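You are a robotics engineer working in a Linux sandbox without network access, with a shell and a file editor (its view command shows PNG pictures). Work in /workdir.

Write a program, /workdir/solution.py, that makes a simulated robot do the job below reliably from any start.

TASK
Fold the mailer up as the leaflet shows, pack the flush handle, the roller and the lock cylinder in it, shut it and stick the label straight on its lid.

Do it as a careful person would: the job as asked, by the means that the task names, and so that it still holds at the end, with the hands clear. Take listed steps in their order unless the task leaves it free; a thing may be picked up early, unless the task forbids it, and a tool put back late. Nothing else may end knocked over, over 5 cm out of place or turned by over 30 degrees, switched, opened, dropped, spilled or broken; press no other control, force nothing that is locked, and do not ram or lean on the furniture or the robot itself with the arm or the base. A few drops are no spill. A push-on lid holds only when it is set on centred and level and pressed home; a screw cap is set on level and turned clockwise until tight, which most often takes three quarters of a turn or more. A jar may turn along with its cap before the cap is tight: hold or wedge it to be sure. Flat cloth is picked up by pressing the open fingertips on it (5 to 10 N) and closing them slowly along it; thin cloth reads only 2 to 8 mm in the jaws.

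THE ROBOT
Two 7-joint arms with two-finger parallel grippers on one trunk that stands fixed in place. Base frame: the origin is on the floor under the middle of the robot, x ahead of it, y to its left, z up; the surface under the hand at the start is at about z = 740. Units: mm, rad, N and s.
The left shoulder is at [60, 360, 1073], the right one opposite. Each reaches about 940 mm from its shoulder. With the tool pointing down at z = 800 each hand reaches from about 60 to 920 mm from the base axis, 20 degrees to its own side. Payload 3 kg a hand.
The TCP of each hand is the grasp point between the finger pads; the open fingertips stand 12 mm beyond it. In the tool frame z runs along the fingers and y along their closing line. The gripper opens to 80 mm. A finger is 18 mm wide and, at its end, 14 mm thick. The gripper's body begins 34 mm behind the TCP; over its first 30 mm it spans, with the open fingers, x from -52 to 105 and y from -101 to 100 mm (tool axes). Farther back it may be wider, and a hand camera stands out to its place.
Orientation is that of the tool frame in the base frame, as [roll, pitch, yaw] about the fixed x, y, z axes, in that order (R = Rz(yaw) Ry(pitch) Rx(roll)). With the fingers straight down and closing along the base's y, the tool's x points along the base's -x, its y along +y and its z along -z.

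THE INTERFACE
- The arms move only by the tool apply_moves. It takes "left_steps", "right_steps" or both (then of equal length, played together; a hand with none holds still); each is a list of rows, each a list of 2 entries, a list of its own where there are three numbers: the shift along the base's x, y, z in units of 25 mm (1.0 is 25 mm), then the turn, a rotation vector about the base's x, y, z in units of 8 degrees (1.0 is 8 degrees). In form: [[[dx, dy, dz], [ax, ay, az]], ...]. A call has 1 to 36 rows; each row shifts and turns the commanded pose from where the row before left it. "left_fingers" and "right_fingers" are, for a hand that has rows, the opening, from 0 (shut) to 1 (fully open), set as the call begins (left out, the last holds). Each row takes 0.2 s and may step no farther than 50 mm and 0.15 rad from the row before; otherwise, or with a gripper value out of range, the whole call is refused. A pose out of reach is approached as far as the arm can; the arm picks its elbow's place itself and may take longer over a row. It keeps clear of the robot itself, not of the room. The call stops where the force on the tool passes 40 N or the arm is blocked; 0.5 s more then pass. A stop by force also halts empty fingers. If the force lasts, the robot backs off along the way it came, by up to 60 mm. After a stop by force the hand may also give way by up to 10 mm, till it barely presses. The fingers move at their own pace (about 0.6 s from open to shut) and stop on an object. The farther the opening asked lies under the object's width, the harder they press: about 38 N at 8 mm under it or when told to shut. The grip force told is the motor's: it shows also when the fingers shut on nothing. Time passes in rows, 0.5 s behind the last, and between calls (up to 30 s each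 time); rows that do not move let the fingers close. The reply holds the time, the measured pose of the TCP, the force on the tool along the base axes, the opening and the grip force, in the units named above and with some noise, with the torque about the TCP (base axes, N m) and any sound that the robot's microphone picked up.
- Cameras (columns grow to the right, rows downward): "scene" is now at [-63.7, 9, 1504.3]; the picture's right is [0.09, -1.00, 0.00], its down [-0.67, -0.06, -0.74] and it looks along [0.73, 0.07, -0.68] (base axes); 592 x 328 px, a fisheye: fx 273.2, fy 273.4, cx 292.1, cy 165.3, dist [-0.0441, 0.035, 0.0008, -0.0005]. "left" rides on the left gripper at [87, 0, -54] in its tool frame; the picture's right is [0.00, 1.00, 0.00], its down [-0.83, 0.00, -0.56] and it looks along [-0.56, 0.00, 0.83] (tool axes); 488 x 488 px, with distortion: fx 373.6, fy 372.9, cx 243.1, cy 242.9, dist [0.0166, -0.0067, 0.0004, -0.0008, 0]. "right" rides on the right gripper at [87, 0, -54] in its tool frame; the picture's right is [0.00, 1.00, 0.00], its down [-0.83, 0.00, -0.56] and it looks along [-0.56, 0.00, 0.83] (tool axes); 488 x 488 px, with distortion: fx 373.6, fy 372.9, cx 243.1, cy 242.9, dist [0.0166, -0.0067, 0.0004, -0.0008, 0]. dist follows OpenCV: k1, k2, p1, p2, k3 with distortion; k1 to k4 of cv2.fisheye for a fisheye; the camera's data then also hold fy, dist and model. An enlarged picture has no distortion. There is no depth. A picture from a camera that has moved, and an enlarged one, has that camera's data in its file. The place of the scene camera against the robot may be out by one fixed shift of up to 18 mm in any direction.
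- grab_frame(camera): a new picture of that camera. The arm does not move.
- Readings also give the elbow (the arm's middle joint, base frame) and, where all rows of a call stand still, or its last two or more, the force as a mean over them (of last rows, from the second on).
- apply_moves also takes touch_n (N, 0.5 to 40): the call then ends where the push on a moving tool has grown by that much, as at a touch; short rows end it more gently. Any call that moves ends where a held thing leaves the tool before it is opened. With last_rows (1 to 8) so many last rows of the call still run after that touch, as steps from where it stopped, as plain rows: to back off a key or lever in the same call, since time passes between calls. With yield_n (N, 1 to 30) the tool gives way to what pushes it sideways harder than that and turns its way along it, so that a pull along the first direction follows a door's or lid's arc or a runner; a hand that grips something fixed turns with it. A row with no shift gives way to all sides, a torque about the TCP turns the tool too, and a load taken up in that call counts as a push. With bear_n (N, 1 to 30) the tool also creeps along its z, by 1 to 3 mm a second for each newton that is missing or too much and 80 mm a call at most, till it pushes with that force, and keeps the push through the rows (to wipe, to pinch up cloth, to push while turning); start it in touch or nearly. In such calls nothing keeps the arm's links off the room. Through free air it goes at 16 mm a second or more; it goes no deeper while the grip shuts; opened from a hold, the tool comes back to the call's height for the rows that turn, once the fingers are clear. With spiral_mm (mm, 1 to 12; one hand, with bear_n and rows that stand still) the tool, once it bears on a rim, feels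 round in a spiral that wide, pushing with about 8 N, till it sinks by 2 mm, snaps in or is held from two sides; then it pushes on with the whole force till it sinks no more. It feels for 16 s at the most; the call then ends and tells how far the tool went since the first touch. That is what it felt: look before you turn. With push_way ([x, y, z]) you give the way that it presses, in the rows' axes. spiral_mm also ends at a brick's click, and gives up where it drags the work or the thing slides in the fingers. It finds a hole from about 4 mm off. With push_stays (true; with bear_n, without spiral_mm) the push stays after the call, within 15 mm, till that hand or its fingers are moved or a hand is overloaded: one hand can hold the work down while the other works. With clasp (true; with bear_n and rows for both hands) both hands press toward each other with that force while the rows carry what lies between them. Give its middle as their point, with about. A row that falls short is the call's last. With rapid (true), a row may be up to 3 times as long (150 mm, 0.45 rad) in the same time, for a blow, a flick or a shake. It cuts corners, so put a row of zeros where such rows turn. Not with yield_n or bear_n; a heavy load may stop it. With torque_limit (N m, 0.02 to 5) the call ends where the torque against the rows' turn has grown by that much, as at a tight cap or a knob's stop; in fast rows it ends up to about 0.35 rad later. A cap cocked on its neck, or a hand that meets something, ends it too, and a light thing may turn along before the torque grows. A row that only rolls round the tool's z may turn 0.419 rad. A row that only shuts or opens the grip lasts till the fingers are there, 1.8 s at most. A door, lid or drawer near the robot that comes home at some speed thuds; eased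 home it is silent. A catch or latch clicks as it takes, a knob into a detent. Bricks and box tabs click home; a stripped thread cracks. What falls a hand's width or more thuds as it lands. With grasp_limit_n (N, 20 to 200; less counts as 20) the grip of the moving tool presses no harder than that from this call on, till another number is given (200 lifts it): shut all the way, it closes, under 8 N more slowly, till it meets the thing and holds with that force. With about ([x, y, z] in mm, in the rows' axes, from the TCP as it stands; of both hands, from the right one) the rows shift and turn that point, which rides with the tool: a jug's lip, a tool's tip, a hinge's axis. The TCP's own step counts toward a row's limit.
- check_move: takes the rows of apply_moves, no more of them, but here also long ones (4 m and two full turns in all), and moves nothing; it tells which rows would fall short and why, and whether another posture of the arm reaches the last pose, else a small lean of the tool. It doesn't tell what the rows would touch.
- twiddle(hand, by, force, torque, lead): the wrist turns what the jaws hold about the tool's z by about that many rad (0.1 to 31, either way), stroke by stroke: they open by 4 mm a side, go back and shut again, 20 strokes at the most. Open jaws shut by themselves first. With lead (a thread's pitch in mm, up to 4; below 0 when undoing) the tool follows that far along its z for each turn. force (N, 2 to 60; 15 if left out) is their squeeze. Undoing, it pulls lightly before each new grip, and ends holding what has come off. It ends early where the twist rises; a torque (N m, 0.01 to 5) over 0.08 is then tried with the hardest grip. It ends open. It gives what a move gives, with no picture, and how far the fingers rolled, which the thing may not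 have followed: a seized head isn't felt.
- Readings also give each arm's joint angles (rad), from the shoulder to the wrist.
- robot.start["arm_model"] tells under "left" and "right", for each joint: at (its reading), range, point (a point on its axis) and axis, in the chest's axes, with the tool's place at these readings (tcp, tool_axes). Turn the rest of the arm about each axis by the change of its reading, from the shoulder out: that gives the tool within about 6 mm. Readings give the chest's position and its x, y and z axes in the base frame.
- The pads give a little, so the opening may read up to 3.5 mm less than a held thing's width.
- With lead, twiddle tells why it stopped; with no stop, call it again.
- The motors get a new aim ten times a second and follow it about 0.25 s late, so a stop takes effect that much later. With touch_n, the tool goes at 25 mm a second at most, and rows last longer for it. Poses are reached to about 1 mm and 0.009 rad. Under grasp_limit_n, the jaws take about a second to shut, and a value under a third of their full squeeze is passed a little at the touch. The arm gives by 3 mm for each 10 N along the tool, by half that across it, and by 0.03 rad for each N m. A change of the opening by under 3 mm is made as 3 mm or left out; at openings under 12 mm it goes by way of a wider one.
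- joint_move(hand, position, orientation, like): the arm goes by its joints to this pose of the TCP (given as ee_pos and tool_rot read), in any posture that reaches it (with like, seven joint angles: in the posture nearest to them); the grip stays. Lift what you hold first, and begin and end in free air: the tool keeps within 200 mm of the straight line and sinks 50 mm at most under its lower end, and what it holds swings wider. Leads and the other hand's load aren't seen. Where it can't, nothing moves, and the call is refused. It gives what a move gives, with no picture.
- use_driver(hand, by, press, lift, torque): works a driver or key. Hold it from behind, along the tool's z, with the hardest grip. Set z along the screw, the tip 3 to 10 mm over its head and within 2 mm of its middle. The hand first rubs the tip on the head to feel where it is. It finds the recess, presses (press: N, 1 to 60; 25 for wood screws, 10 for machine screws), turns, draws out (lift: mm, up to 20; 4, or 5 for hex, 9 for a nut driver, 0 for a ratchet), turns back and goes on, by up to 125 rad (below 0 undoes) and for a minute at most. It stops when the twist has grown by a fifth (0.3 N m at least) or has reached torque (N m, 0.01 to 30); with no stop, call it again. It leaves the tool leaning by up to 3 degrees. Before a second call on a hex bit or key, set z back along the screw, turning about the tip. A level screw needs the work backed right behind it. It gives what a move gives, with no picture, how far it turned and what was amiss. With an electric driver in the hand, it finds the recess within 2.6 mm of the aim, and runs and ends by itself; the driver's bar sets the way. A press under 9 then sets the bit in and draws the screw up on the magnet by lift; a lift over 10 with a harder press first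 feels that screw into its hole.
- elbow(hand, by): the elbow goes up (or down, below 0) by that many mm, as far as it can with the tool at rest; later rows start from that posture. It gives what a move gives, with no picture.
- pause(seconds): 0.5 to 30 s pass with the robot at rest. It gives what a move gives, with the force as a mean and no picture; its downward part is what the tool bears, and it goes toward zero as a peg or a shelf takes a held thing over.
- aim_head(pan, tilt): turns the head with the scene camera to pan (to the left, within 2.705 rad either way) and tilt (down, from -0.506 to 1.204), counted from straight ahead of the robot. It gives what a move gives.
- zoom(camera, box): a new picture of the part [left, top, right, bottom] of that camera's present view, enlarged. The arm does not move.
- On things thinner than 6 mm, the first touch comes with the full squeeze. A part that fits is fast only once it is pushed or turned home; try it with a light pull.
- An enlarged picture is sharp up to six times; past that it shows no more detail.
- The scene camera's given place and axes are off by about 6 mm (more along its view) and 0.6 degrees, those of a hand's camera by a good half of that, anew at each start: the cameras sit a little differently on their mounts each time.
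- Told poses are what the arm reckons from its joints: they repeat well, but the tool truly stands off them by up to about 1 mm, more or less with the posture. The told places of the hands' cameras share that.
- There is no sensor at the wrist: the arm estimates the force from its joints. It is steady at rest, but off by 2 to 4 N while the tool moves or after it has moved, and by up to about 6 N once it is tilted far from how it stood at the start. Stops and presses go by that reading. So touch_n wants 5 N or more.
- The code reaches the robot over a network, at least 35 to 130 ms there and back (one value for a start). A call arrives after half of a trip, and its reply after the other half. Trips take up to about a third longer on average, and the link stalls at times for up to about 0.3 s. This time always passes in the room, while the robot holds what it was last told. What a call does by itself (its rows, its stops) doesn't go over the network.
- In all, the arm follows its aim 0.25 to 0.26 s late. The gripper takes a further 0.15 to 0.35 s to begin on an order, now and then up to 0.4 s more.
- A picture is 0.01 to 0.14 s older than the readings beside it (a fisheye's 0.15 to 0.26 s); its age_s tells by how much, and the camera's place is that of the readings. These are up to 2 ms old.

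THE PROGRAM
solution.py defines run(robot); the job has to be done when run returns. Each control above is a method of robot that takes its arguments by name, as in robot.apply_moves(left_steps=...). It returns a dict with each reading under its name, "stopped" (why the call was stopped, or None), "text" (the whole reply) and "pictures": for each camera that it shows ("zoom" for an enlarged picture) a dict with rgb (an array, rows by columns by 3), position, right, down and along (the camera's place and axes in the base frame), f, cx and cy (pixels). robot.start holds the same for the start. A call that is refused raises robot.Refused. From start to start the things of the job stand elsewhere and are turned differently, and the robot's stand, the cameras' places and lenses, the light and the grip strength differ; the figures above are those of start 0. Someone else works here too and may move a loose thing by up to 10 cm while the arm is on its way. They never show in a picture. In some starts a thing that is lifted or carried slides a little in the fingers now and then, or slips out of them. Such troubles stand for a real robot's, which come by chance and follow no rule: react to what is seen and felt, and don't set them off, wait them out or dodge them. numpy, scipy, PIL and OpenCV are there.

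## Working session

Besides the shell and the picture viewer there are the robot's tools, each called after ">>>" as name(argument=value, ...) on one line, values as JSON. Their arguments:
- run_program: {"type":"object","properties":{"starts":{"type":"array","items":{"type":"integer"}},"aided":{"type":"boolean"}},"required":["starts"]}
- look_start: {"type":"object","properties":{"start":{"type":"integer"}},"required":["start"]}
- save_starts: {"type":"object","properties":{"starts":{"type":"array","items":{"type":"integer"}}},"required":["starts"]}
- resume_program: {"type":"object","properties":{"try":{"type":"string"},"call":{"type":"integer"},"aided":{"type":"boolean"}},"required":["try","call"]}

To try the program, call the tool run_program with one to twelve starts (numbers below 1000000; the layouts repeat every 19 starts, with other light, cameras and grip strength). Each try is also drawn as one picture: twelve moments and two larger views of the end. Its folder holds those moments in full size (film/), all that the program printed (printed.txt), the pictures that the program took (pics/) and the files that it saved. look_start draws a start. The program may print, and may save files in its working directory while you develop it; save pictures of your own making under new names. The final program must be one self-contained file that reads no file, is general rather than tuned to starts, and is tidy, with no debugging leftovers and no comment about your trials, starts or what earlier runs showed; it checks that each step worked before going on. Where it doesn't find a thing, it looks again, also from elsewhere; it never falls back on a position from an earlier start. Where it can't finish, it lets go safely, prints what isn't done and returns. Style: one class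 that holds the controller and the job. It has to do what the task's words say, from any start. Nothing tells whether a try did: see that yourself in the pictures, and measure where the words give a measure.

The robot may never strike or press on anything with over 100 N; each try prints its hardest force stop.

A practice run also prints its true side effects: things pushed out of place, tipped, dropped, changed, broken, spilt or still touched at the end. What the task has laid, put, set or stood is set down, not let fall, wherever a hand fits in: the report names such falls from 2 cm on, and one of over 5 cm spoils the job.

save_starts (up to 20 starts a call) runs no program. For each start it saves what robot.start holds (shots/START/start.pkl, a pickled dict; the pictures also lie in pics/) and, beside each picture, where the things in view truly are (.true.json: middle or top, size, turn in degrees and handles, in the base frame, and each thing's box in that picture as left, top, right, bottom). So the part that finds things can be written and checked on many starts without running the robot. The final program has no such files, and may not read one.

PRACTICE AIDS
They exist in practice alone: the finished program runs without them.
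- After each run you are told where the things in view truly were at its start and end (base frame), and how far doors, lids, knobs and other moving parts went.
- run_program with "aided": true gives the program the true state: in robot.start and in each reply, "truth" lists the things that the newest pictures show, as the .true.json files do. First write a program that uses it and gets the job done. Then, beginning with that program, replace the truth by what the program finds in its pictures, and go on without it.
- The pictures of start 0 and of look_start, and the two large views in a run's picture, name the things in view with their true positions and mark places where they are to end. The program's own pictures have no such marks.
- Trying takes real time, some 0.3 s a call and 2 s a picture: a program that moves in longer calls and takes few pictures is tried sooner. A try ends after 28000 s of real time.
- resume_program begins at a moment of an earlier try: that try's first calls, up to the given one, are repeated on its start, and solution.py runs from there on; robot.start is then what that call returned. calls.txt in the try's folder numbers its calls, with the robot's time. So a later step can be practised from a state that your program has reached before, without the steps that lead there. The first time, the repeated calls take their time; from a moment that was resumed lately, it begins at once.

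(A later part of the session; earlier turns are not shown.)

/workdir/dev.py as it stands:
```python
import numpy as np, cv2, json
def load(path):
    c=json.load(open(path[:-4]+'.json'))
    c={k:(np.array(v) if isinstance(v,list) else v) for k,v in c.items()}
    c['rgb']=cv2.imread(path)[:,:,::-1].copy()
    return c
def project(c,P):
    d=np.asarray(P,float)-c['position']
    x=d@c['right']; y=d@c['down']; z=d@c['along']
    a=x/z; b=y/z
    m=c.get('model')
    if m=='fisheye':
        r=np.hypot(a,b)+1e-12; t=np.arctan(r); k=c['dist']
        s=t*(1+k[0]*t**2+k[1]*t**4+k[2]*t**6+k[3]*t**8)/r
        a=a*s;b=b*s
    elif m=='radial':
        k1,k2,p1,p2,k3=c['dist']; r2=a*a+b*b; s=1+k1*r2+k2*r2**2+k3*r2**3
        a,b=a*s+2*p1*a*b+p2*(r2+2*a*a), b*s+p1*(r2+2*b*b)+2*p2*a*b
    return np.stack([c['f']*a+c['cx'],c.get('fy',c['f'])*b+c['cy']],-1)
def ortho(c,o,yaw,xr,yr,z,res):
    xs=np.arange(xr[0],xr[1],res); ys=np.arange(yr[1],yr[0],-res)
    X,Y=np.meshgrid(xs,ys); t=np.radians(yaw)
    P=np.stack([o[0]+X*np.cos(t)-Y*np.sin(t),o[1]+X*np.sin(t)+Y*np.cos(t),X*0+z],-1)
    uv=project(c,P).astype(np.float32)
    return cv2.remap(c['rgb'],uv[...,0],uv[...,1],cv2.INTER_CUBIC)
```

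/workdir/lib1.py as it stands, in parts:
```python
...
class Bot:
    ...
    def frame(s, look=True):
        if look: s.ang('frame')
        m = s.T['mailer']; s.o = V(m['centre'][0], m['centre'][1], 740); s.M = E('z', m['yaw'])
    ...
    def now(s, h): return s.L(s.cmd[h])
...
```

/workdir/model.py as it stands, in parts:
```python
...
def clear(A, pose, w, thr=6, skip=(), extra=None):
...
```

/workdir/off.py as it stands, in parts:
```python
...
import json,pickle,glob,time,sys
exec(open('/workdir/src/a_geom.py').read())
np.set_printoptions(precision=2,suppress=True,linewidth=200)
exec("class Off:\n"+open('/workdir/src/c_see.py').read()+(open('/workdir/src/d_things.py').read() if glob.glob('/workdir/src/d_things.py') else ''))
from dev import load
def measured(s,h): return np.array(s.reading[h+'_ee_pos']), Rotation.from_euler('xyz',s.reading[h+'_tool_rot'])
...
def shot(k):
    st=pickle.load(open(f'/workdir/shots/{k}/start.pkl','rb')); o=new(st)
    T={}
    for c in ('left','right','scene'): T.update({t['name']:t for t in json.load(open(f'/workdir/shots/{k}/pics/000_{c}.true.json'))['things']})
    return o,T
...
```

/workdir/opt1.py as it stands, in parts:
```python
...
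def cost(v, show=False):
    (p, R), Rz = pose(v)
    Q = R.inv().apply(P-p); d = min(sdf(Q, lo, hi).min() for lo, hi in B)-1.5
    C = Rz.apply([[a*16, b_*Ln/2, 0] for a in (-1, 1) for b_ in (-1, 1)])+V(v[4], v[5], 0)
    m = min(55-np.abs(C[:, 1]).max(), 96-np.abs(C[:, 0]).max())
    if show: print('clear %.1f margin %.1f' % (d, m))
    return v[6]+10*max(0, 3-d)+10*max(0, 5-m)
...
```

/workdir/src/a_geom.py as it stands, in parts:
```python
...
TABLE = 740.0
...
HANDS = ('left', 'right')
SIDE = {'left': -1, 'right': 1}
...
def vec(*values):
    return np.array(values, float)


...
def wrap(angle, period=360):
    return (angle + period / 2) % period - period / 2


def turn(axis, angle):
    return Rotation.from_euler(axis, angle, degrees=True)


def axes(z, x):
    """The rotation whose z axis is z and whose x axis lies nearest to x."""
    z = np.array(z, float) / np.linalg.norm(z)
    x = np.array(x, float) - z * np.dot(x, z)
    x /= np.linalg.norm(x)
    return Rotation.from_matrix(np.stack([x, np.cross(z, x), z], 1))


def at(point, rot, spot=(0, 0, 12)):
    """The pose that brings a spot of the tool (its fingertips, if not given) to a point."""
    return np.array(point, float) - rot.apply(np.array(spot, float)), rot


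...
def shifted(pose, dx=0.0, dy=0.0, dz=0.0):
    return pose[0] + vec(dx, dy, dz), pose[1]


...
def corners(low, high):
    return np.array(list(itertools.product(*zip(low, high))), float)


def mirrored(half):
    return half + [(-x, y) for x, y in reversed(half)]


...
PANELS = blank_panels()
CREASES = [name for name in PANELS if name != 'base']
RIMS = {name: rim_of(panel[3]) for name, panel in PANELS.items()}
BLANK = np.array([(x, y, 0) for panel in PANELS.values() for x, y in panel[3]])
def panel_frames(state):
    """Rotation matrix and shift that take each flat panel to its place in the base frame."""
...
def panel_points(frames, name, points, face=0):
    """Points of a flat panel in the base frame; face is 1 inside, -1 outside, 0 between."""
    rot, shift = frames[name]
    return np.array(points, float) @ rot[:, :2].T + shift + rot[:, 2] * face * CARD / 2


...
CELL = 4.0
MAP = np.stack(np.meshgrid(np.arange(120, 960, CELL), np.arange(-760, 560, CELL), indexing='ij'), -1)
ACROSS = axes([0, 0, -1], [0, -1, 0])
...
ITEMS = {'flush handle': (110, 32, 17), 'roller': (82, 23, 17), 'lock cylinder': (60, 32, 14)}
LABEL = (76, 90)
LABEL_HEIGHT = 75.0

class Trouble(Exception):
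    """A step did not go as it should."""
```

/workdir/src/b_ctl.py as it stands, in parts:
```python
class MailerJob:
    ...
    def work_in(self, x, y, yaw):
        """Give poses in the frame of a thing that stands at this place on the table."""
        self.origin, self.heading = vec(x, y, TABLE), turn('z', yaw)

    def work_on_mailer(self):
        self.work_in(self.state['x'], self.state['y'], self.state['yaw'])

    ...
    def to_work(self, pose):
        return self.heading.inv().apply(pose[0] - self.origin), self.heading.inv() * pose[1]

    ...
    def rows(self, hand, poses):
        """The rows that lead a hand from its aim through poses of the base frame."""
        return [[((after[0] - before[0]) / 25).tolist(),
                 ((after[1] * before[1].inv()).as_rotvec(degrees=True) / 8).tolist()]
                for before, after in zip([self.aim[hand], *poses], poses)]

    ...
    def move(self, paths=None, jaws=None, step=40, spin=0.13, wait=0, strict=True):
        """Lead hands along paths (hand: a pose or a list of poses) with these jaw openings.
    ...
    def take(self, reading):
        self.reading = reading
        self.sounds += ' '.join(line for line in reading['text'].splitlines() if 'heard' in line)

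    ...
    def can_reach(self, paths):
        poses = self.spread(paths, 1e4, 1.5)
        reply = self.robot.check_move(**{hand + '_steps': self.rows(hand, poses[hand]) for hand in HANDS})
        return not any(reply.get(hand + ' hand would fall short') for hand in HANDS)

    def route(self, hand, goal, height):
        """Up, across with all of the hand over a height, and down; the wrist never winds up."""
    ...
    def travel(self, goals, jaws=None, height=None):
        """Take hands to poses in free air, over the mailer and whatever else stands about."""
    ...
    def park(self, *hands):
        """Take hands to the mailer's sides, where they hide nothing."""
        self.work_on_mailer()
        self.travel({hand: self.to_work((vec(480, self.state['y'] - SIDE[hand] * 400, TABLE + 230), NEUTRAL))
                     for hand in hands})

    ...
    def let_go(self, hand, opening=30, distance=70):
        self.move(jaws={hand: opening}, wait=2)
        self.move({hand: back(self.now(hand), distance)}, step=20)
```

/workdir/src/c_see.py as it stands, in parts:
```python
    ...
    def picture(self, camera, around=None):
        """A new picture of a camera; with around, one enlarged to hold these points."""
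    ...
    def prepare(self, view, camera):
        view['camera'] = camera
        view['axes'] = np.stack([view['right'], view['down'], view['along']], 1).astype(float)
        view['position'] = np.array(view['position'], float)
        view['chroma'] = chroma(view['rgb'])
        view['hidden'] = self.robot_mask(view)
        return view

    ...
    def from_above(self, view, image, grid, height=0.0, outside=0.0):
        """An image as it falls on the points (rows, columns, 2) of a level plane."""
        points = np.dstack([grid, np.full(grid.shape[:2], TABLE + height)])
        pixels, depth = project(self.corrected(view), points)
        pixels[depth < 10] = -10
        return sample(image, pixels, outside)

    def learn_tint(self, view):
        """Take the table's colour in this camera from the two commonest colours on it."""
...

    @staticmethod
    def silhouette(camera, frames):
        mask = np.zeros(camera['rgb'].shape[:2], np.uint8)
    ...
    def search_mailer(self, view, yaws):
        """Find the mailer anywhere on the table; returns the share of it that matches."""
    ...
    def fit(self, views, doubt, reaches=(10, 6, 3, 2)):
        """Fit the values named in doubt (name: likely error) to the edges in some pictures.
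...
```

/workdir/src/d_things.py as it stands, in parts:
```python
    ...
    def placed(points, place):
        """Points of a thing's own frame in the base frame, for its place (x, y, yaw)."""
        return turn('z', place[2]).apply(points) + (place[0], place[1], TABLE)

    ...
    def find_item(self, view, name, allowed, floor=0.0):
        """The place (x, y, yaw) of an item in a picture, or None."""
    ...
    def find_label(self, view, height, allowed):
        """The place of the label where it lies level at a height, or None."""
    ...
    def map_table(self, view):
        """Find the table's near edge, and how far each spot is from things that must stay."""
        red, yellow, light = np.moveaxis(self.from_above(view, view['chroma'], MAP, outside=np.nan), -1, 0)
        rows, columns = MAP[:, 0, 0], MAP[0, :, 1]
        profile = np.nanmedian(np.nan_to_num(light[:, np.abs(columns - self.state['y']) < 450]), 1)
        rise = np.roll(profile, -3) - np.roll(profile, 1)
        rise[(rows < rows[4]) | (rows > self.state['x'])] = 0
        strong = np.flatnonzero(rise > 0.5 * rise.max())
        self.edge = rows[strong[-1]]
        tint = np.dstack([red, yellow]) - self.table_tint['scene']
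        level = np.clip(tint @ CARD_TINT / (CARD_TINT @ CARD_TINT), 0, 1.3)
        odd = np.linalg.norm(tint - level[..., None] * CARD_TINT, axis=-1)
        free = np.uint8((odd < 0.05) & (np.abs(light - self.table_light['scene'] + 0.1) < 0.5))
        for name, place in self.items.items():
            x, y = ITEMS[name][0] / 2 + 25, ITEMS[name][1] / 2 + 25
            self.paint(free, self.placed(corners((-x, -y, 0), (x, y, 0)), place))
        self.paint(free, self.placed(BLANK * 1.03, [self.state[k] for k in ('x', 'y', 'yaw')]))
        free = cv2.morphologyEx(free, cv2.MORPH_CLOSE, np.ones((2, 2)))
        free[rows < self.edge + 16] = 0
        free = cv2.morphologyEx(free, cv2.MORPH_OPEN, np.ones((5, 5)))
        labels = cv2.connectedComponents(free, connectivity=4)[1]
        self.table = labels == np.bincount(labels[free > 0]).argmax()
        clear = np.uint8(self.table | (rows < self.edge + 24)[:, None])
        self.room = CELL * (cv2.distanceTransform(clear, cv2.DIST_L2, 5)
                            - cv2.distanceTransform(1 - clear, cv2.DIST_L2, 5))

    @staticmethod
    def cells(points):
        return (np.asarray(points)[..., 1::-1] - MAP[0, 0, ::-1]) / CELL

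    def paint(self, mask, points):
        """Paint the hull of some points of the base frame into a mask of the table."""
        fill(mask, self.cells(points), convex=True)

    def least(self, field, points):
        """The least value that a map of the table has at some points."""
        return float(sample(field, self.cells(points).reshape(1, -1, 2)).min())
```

View /workdir/v/a.png

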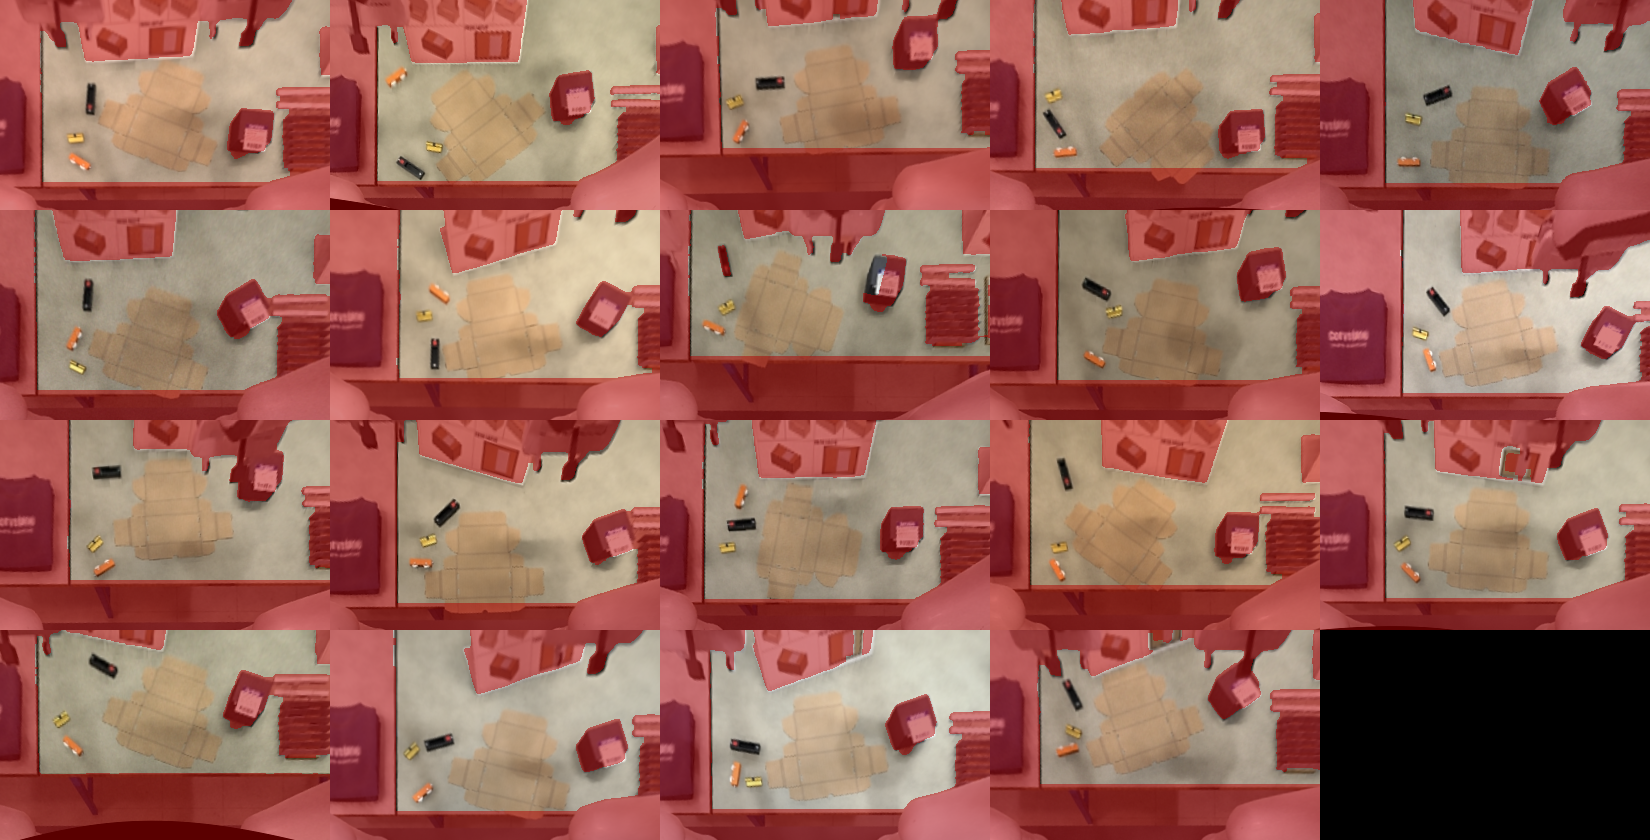

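```bash
cd /workdir && head -12 runs/071_start8/calls.txt && cat > src/e_open.py <<'E'

    # ---- taking stock

    def mailer_place(self):
        return vec(self.state['x'], self.state['y'], self.state['yaw'])

    def mailer_picture(self, margin=35):
        frames = panel_frames(self.state)
        points = np.concatenate([panel_points(frames, name, panel[3]) for name, panel in PANELS.items()])
        return self.picture('scene', points[:, None] + corners((-margin, -margin, 0), (margin, margin, 0)))

    def camera_pose(self, target, rot, distance):
        """The pose, turned by rot, in which a hand's camera looks at a point from a distance."""
        return at(target, rot, CAMERA_PLACE + distance * CAMERA_VIEW)

    def survey(self):
        """Find the flat blank, and measure on it how the three cameras sit on their mounts."""
        self.take(self.robot.aim_head(pan=-0.1, tilt=0.95))
        self.park(*HANDS)
        self.overview = self.picture('scene')
        self.learn_tint(self.overview)
        if self.search_mailer(self.overview, range(0, 360, 5)) < 0.5:
            raise Trouble('the blank is not in sight')
        place = {'x': 10, 'y': 10, 'yaw': 4}
        views = []
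        for hand in HANDS:
            for roll in (-55, 55):
                self.work_in(*self.placed([0, 50, 0], self.mailer_place())[:2], -90)
                rot = turn('z', roll * SIDE[hand]) * turn('x', -20) * ACROSS
                self.travel({hand: self.camera_pose((0, 0, 0), rot, 420)})
                view = self.picture(hand)
                if hand not in self.table_tint:
                    self.learn_tint(view)
                    self.search_mailer(view, self.state['yaw'] + vec(-4, 0, 4))
                views.append(view)
            self.park(hand)
        mounts = {(hand, i): 3.5 if i < 3 else 0.35 for hand in HANDS for i in range(6)}
        self.fit(views, {**place, **mounts}, (14, 8, 4, 2))
        true = dict(self.state)
        views.append(self.mailer_picture(70))
        self.search_mailer(views[-1], [true['yaw']])
        shift = vec(true['x'] - self.state['x'], true['y'] - self.state['y'], 0) @ views[-1]['axes']
        self.state = {**true, **{('scene', i): shift[i] for i in range(3)}}
        mount = {('scene', i): 20 if i < 3 else 0.8 for i in range(6)}
        self.fit(views[-1:], mount, (14, 8, 4))
        share, _ = self.fit(views, {**place, **mounts, **mount}, (3, 2, 2))
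        self.views = views
        if share < 0.6:
            raise Trouble('the cameras do not agree on the blank')

    def look(self, expected=None):
        """Measure where the mailer is and how it is folded, given what the last step aimed at."""
        expected = expected or {}
        self.state.update(expected)
        doubt = {'x': 5, 'y': 5, 'yaw': 2, **{name: 8 if name in expected else 2 for name in CREASES}}
        self.fit([self.mailer_picture()], doubt)
        self.work_on_mailer()

    def table_picture(self):
        return self.picture('scene', corners((220, -620, TABLE), (840, 440, TABLE)))

    def find_things(self):
        """Find the label and the items, and map the free part of the table."""
        view = self.table_picture()
        self.label = self.find_label(view, LABEL_HEIGHT, np.ones(MAP.shape[:2]))
        if self.label is None:
            raise Trouble('the label is not in sight')
        self.overview = self.picture('scene')
        self.map_table(self.overview)
        for name in ITEMS:
            place = self.find_item(view, name, self.open_ground())
            if place is None:
                raise Trouble(f'the {name} is not in sight')
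            self.items[name] = place
        self.map_table(self.overview)

    def open_ground(self):
        """The spots where an item may lie: on the table or in small gaps of its free part."""
        ground = np.uint8(self.room > -22) & (MAP[..., 0] > self.edge)
        feeder = np.zeros(ground.shape, np.uint8)
        self.paint(feeder, self.placed(corners((-70, -55, 0), (70, 110, 0)), self.label))
        return ground & (1 - feeder)

    # ---- making room

    def hand_room(self, pose):
        """How far a hand that works low down keeps from the things that must stay."""
        position, rot = pose
        return self.least(self.head_room, position + rot.apply(HAND_POINTS))

    def best_place(self, places, needs, cost):
        """Of places for the mailer, a cheap one that leaves room for it and the hands."""
        def worth(place):
            room = min(self.least(self.room, self.placed(BLANK_POINTS, place)),
                       self.least(self.head_room, self.placed(needs, place)))
            return 20 * min(room, 10) - cost(place)
        return max(places, key=worth)

    def plan_places(self):
        """Choose where the first fold is made, where the rest, and the blank's way there."""
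        start = self.mailer_place()
        front = self.edge + 122
        places = [vec(x, y, -90) for x in np.arange(front, max(front, 480) + 1, 10) for y in range(-200, 141, 10)]
        work = self.best_place(places, WORK_LANES, lambda p: abs(p[0] - 480) + 0.5 * abs(p[1] + 40))
        places = [vec(work[0] + dx, y, yaw) for dx in (-40, 0, 40) for y in range(-160, 171, 10)
                  for yaw in range(-120, -59, 10)]
        if abs(wrap(start[2] + 90)) < 30:
            places.append(start)
        stage = self.best_place(places, SQUEEZE_LANES, lambda p: 0.5 * (
            np.linalg.norm(p[:2] - work[:2]) + 3 * abs(p[2] + 90) + 120 * (p is not start)))
        if stage is start:
            return [start], work
        first, last = (vec(*self.placed(PIVOT, place)[:2], place[2]) for place in (start, stage))
        last[2] = first[2] + wrap(last[2] - first[2])
        vias = [first[:2] + (dx, dy) for dx in range(-120, 121, 20) for dy in range(-120, 161, 20)]
        ways = [[first, last]] + [[first, vec(*via, first[2]), vec(*via, last[2]), last]
                                  for via in vias if via[0] > self.edge + 130]

        def worth(way):
            room = np.array([self.least(self.room, self.placed(BLANK_POINTS, p)) for p in self.along(way)])
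            length = np.linalg.norm(np.diff(way, axis=0)[:, :2], axis=1).sum()
            return 20 * min(room.min(), room[0], 14) + 20 * np.minimum(room, 14).mean() - 0.3 * length

        return self.along(max(ways, key=worth)), work

    def along(self, way):
        """The places of the blank as its pivot goes through some places, in short steps."""
        steps = [way[0]]
        for start, end in zip(way, way[1:]):
            count = int(np.ceil(max(np.linalg.norm((end - start)[:2]) / 20, abs(end[2] - start[2]) / 5)))
            steps += list(np.linspace(start, end, count + 1)[1:])
        return [vec(*self.placed(-PIVOT, step)[:2], step[2]) for step in steps]

    def grasps(self, name, place):
        """The two ways to take an item that lies at a place, as poses of the base frame."""
        _, lengthwise, offset = GRIPS[name]
        poses = []
        for half in (0, 180):
            camera = turn('z', place[2] + half + 90 * lengthwise).apply([1, 0, 0])
            poses.append(at(vec(*place[:2], TABLE + 5) + offset * camera, axes([0, 0, -1], camera)))
        return sorted(poses, key=lambda pose: pose[1].apply([1, 0, 0]) @ vec(1, -0.4, 0))

    def finger_room(self, name, pose):
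        """How far the open fingers keep from the other items when they take one."""
        half = min(GRIPS[name][0] + 16, 80) / 2
        fingers = pose[0] + pose[1].apply([(x, s * y, 0) for x in (-10, 0, 10)
                                          for y in (half, half + 8, half + 16) for s in (-1, 1)])
        gaps = [100.0]
        for other, place in self.items.items():
            if other != name:
                local = turn('z', -place[2]).apply(fingers - (*place[:2], 0))[:, :2]
                gaps.append((np.abs(local) - item_extent(other)).max(1).min())
        return min(gaps)

    def clear_way(self, way, work):
        """Move aside the items that lie where the blank or the hands will pass."""
        taken = np.zeros(MAP.shape[:2], np.uint8)
        for place in way + list(np.linspace(way[-1], vec(*work[:2], way[-1][2] + wrap(work[2] - way[-1][2])), 6)):
            self.paint(taken, self.placed(BLANK, place))
        self.paint(taken, self.placed(corners((-295, -25, 0), (295, 25, 0)), way[-1]))
        self.paint(taken, self.placed(corners((-300, -45, 0), (300, 30, 0)), work))
        self.paint(taken, self.placed(corners((-215, 0, 0), (215, 110, 0)), work))
        apart = CELL * cv2.distanceTransform(1 - taken, cv2.DIST_L2, 5)

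        def distance(field, name, place):
            x, y = item_extent(name)
            return self.least(field, self.placed([(u, v, 0) for u in (-x, 0, x) for v in (-y, y)], place))

        def ease(name, place):
            return max(min(self.finger_room(name, pose), self.hand_room(pose))
                       for pose in self.grasps(name, place))

        def worth(name, place):
            if min(distance(apart, name, place), distance(self.room, name, place) + 6) < 14:
                return -np.inf
            x, y = item_extent(name)
            others = [np.linalg.norm(self.placed([(u, 0, 0) for u in (-x, 0, x)], place)[:, None]
                                     - self.placed([(u * item_extent(n)[0], 0, 0) for u in (-1, 0, 1)], p), axis=-1).min()
                      for n, p in self.items.items() if n != name]
            stretch = np.linalg.norm(place[:2] - (60, 360))
            return (8 * min(ease(name, place), 12) + 8 * min(*others, 75) + 3 * min(distance(apart, name, place), 30)
                    - 3 * max(380 - stretch, stretch - 660, 0) - 0.2 * np.linalg.norm(place[:2] - self.items[name][:2]))

        for _ in range(2 * len(ITEMS)):
            blocking = [name for name, place in self.items.items() if distance(apart, name, place) < 10]
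            if not blocking:
                return
            name = max(blocking, key=lambda n: min(ease(n, self.items[n]), 10) + 0.01 * self.items[n][0])
            spots = [vec(x, y, yaw) for x in np.arange(self.edge + 40, 800, 20)
                     for y in np.arange(work[1], 460, 15) for yaw in (0, 90)]
            self.set_aside(name, max(spots, key=lambda spot: worth(name, spot)))
        raise Trouble('items are still in the way of the blank')

    def locate(self, name):
        """Find an item anew with the left hand's camera, else with the head's."""
        near = np.linalg.norm(MAP - self.items[name][:2], axis=-1) < 130
        place = self.find_item(self.picture('left'), name, near & self.open_ground())
        if place is None:
            self.park('left')
            place = self.find_item(self.table_picture(), name, self.open_ground())
        if place is None:
            raise Trouble(f'the {name} is not in sight')
        change = place - self.items[name]
        self.items[name] = place
        return max(np.linalg.norm(change[:2]), abs(wrap(change[2], 180)))

    def pick(self, name):
        """Take an item off the table with the left hand; returns the pose that it was taken in."""
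        width = GRIPS[name][0]
        opening = min(width + 16, 80)

        def grasp():
            poses = sorted(self.grasps(name, self.items[name]),
                           key=lambda pose: min(self.finger_room(name, pose), self.hand_room(pose)) < 2)
            return [self.to_work(pose) for pose in poses]

        for _ in range(6):
            poses = [pose for pose in grasp()
                     if self.can_reach({'left': self.route('left', shifted(pose, dz=100), 100) + [pose]})]
            if not poses:
                raise Trouble(f'the {name} is out of reach')
            self.travel({'left': shifted(poses[0], dz=100)}, {'left': opening})
            if self.locate(name) > 15:
                continue
            self.move({'left': shifted(self.nearest(grasp()), dz=40)})
            if self.locate(name) > 5:
                continue
            pose = self.nearest(grasp())
            self.move({'left': shifted(pose, dz=18)}, step=20)
            if self.move({'left': pose}, step=8, strict=False):
                self.move(jaws={'left': 0}, wait=3)
                if abs(self.opening('left') - width) < 3 or abs(self.opening('left') - 2 * item_extent(name)[1]) < 9:
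                    return pose
            self.let_go('left', opening, 60)
        raise Trouble(f'the {name} could not be taken')

    def nearest(self, poses):
        return min(poses, key=lambda pose: (pose[1] * self.now('left')[1].inv()).magnitude())

    def set_aside(self, name, spot):
        pose = self.pick(name)
        goal = max(self.grasps(name, spot), key=lambda p: min(self.finger_room(name, p), self.hand_room(p), 8))
        goal = self.to_work(goal)
        self.move({'left': shifted(pose, dz=30)}, step=15)
        if self.move({'left': self.route('left', shifted(goal, dz=30), 30)}, step=25, spin=0.1, strict=False):
            self.move({'left': shifted(goal, dz=1)}, step=8, strict=False)
            self.items[name] = spot
        self.let_go('left', min(GRIPS[name][0] + 16, 80), 95)
        self.locate(name)

    def cage_pose(self, place, corner, roll, gap, dz=0.7):
        """Shut fingertips in a corner between an ear and a side flap, in the base frame."""
        half = (14, 9) if roll % 180 == 0 else (9, 14)
        point = (corner[0] * (156 + half[0] + gap), corner[1] * (57.5 + half[1] + gap), dz)
        return at(self.placed(point, place), turn('z', place[2] + roll) * ACROSS)

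    def cages(self, way):
        """Ways to hold the blank by two opposite corners, those that take it farthest first."""
        options = []
        for corner in itertools.product((-1, 1), repeat=2):
            grips, run, strain = {}, len(way), 0
            for hand, own in zip(HANDS, (corner, (-corner[0], -corner[1]))):
                trials = []
                for roll in (0, 90, 180, 270):
                    winds = [abs(wrap(place[2] + 90 + roll - 15 * SIDE[hand] * -1)) for place in way]
                    good = [wind < 130 and self.hand_room(self.cage_pose(place, own, roll, 0)) > 4
                            for wind, place in zip(winds, way)] + [False]
                    trials.append((-good.index(False), max(winds[:good.index(False) + 1]), roll))
                length, wind, roll = min(trials)
                grips[hand], run, strain = (own, roll), min(run, -length), strain + wind
            line = np.degrees(np.arctan2(70 * corner[1], 168 * corner[0]))
            skews = [abs(wrap(place[2] + line - 90)) for place in way]
            run = min(run, ([skew < 68 for skew in skews] + [False]).index(False))
            if run > 1:
                options.append((-run, strain + 3 * max(skews[:run]), corner, grips))
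        return [(-run, grips) for run, _, _, grips in sorted(options)]

    def slide_blank(self, way):
        """Slide the flat blank along its way, caught between the fingertips of both hands."""
        while len(way) > 1:
            self.look()
            way = [self.mailer_place(), *way[1:]]
            for run, grips in self.cages(way):
                def poses(places, gap, dz=0.7):
                    return {hand: [self.to_work(self.cage_pose(place, *grips[hand], gap, dz)) for place in places]
                            for hand in HANDS}
                above = {hand: path[0] for hand, path in poses(way[:1], 6, 60).items()}
                paths = poses(way[:run:max(run // 6, 1)] + [way[run - 1]], 0)
                if self.can_reach({hand: self.route(hand, above[hand], 100) + paths[hand] for hand in HANDS}):
                    break
            else:
                raise Trouble('the hands cannot get round the blank')
            self.travel(above, dict.fromkeys(HANDS, 0))
            self.move(poses(way[:1], 6, 10), step=20)
            self.move(poses(way[:1], 6), step=4)
            self.move(poses(way[:1], 0.3), step=4)
            self.move(poses(way[1:run], 0.3), step=15, spin=0.06, wait=1)
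            way = way[run - 1:]
            self.move(poses(way[:1], 5), step=4)
            self.move(poses(way[:1], 5, 60), step=20)
            self.state.update(x=way[0][0], y=way[0][1], yaw=way[0][2])
            self.park(*HANDS)
E
cat >> src/a_geom.py <<'E'
E
python3 - <<'E'
s=open('/workdir/src/a_geom.py').read()
s=s.replace('''LABEL = (76, 90)''','''# width in the jaws, whether it is taken by its length, how far from its middle
GRIPS = {'flush handle': (32, False, 20), 'roller': (23, False, 0), 'lock cylinder': (60, True, 0)}
CAMERA_PLACE, CAMERA_VIEW = vec(87, 0, -54), vec(-0.56, 0, 0.83)
HAND_POINTS = np.concatenate([lattice((-32, -101), (32, 101)), lattice((-52, -18), (112, 18))])
BLANK_POINTS = np.array([(x, y, 0) for points, _ in RIMS.values() for x, y in points[::4]] + list(BLANK))
WORK_LANES = lattice((-305, -60), (305, 125))
SQUEEZE_LANES = np.concatenate([lattice((-365, -34), (365, 34)), lattice((-282, -112), (282, 54))])
PIVOT = vec(0, 40, 0)
LABEL = (76, 90)''')
s=s.replace('''def mirrored(''','''def lattice(low, high, spacing=25):
    """Points that cover a rectangle on the table."""
    xs, ys = (np.linspace(a, b, int((b - a) / spacing) + 2) for a, b in zip(low, high))
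    return np.array([(x, y, 0) for x in xs for y in ys])


def mirrored(''')
s=s.replace('''class Trouble''','''def item_extent(name):
    """Half the length and width that an item may take up, the roller's wheels included."""
    return vec(49, 20) if name == 'roller' else vec(*ITEMS[name][:2]) / 2


class Trouble''')
open('/workdir/src/a_geom.py','w').write(s)
s=open('/workdir/src/d_things.py').read()
s=s.replace("strong = np.flatnonzero(rise > 0.5 * rise.max())\n        self.edge = rows[strong[-1]]","strong = np.flatnonzero(rise > min(0.2, 0.5 * rise.max()))\n        self.edge = rows[strong[-1]] + CELL")
s=s.replace("free[rows < self.edge + 16] = 0","free[rows < self.edge + 12] = 0")
old=s[s.index("        clear = np.uint8(self.table |"):s.index("    @staticmethod\n    def cells")]
new='''        clear = np.uint8(self.table | (rows < self.edge + 24)[:, None])
        seam = np.flatnonzero(self.table.sum(0) > 40)[-1]
        wider = clear.copy()
        wider[:, seam - 4:seam + 9] = 1
        self.room, self.head_room = (
            CELL * (cv2.distanceTransform(area, cv2.DIST_L2, 5) - cv2.distanceTransform(1 - area, cv2.DIST_L2, 5))
            for area in (clear, wider))

'''
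open('/workdir/src/d_things.py','w').write(s.replace(old,new))
s=open('/workdir/off.py').read()
s=s.replace('''exec("class Off:\\n"+open('/workdir/src/c_see.py').read()+(open('/workdir/src/d_things.py').read() if glob.glob('/workdir/src/d_things.py') else ''))''','''exec(''.join(open(f).read() for f in sorted(glob.glob('/workdir/src/[b-g]_*.py'))))
class Off(MailerJob):
    def __init__(s): s.work_in(0,0,-90)''')
open('/workdir/off.py','w').write(s)
E
cat > t.py <<'E'
exec(open('off.py').read())
ims=[]
for k in range(19):
    o,T=shot(k); t0=time.time()
    v=o.prepare(dict(o.reading['pictures']['scene']),'scene'); o.learn_tint(v); v['hidden'][:]=False
    o.search_mailer(v,range(0,360,5)); o.fit([v],dict(x=10,y=10,yaw=5))
    o.picture=lambda *a: v
    o.find_things(); old=dict(o.items)
    way,work=o.plan_places(); t1=time.time()-t0
    o.set_aside=lambda n,s:(log.append('%s%d'%(n[0],max(o.finger_room(n,p) for p in o.grasps(n,o.items[n])))),o.items.update({n:s})); log=[]
    try: o.clear_way(way,work)
    except Trouble as e: log.append(str(e))
    w=way; runs=[]
    while len(w)>1:
        c=o.cages(w)
        if not c: runs.append('FAIL'); break
        runs.append(c[0][0]); w=w[c[0][0]-1:]
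    R=lambda f,P,p:round(o.least(f,o.placed(P,p)))
    print(k,'edge',o.edge,'stage',way[-1].round(),R(o.head_room,SQUEEZE_LANES,way[-1]),'work',work,R(o.head_room,WORK_LANES,work),R(o.room,BLANK_POINTS,work),'way',len(way),min(R(o.room,BLANK_POINTS,p) for p in way),runs,log,'%.0f %.0f'%(t1,time.time()-t0))
    im=o.from_above(v,v['rgb'],MAP)[:,:,::-1].copy()
    def dr(P,p,col): cv2.polylines(im,[cv2.convexHull(np.round(o.cells(o.placed(P,p))).astype(np.int32))],True,col,1)
    dr(BLANK,way[-1],(0,0,255)); dr(BLANK,work,(255,0,0)); dr(lattice((-365,-34),(365,34)),way[-1],(0,0,255))
    for n,p in o.items.items(): dr(corners((*-item_extent(n),0),(*item_extent(n),0)),p,(0,255,0))
    ims.append(im[::-1,::-1])
ims.append(ims[0]*0)
cv2.imwrite('v/a.png',np.vstack([np.hstack(ims[i:i+5]) for i in range(0,20,5)]))
E
python3 t.py
```

```text
1 1.9 s apply_moves
2 2.0 s grab_frame
3 2.0 s zoom
4 2.1 s zoom
5 2.1 s zoom
6 2.2 s check_move
7 5.5 s apply_moves
8 5.5 s grab_frame
9 5.6 s check_move
10 8.9 s apply_moves
11 8.9 s grab_frame
12 9.0 s check_move
0 edge 220.0 stage [432.  30. -90.] 18 work [432. -30. -90.] 17 13 way 13 11 [13] ['f100', 'l40'] 1 2
1 edge 228.0 stage [420.   0. -90.] 10 work [420.   0. -90.] 19 11 way 13 11 [13] ['l76'] 1 1
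2 edge 356.0 stage [478. -40. -90.] 31 work [478. -40. -90.] 89 106 way 8 101 [8] ['f100', 'r71'] 1 1
3 edge 280.0 stage [472. -40. 290.] 18 work [472. -40. -90.] 11 86 way 39 30 [14, 'FAIL'] ['r24'] 1 2
4 edge 216.0 stage [ 438.  -50. -100.] 17 work [478.   0. -90.] 15 21 way 8 51 [8] ['f78', 'l100'] 1 1
5 edge 228.0 stage [470.  50. -90.] 14 work [470.  10. -90.] 17 13 way 14 13 [14] ['f100', 'r65'] 1 1
6 edge 280.0 stage [422. -60. -90.] 11 work [422. -40. -90.] 51 12 way 5 19 [5] ['r27', 'l64', 'f100'] 1 1
7 edge 364.0 stage [486.  60. 270.] 33 work [486.  60. -90.] 11 25 way 23 19 [4, 'FAIL'] ['f100', 'l22', 'r100'] 1 2
8 edge 268.0 stage [460. -60. -90.] 19 work [460. -40. -90.] 59 19 way 7 19 [7] ['f55', 'l82', 'r100'] 1 2
9 edge 220.0 stage [ 412. -120. -100.] 19 work [412. -60. -90.] 19 19 way 8 13 [8] ['f89', 'r60', 'l100'] 1 2
10 edge 312.0 stage [ 520. -133.  -86.] 46 work [474. -40. -90.] 51 90 way 1 23 [] ['f100', 'l54', 'r100'] 1 1
11 edge 216.0 stage [305. -63. -88.] 21 work [438. -40. -90.] 59 12 way 1 122 [] ['f89', 'l45', 'r92'] 1 1
12 edge 236.0 stage [398.   0. 260.] 36 work [438.   0. -90.] 19 13 way 20 24 [3, 'FAIL'] ['f22', 'l39'] 1 2
13 edge 288.0 stage [ 450.  -20. -110.] 28 work [450. -20. -90.] 15 12 way 8 12 [8] ['l28'] 1 1
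14 edge 240.0 stage [442. -40. -70.] 17 work [442. -30. -90.] 57 12 way 13 13 [13] ['f72', 'r85', 'l100'] 1 1
15 edge 392.0 stage [514. -20. -90.] 16 work [514. -20. -90.] 11 89 way 6 45 [6] ['r82'] 1 1
16 edge 228.0 stage [410. -50. -90.] 13 work [410. -40. -90.] 63 17 way 8 17 [8] ['f77', 'l33', 'r100'] 1 2
17 edge 236.0 stage [ 448.  -20. -100.] 43 work [448. -20. -90.] 19 13 way 6 20 [6] ['f21', 'r6', 'l100'] 1 2
18 edge 336.0 stage [478. -40. -90.] 71 work [478. -40. -90.] 20 60 way 5 24 [5] ['l11', 'r33'] 1 2
```

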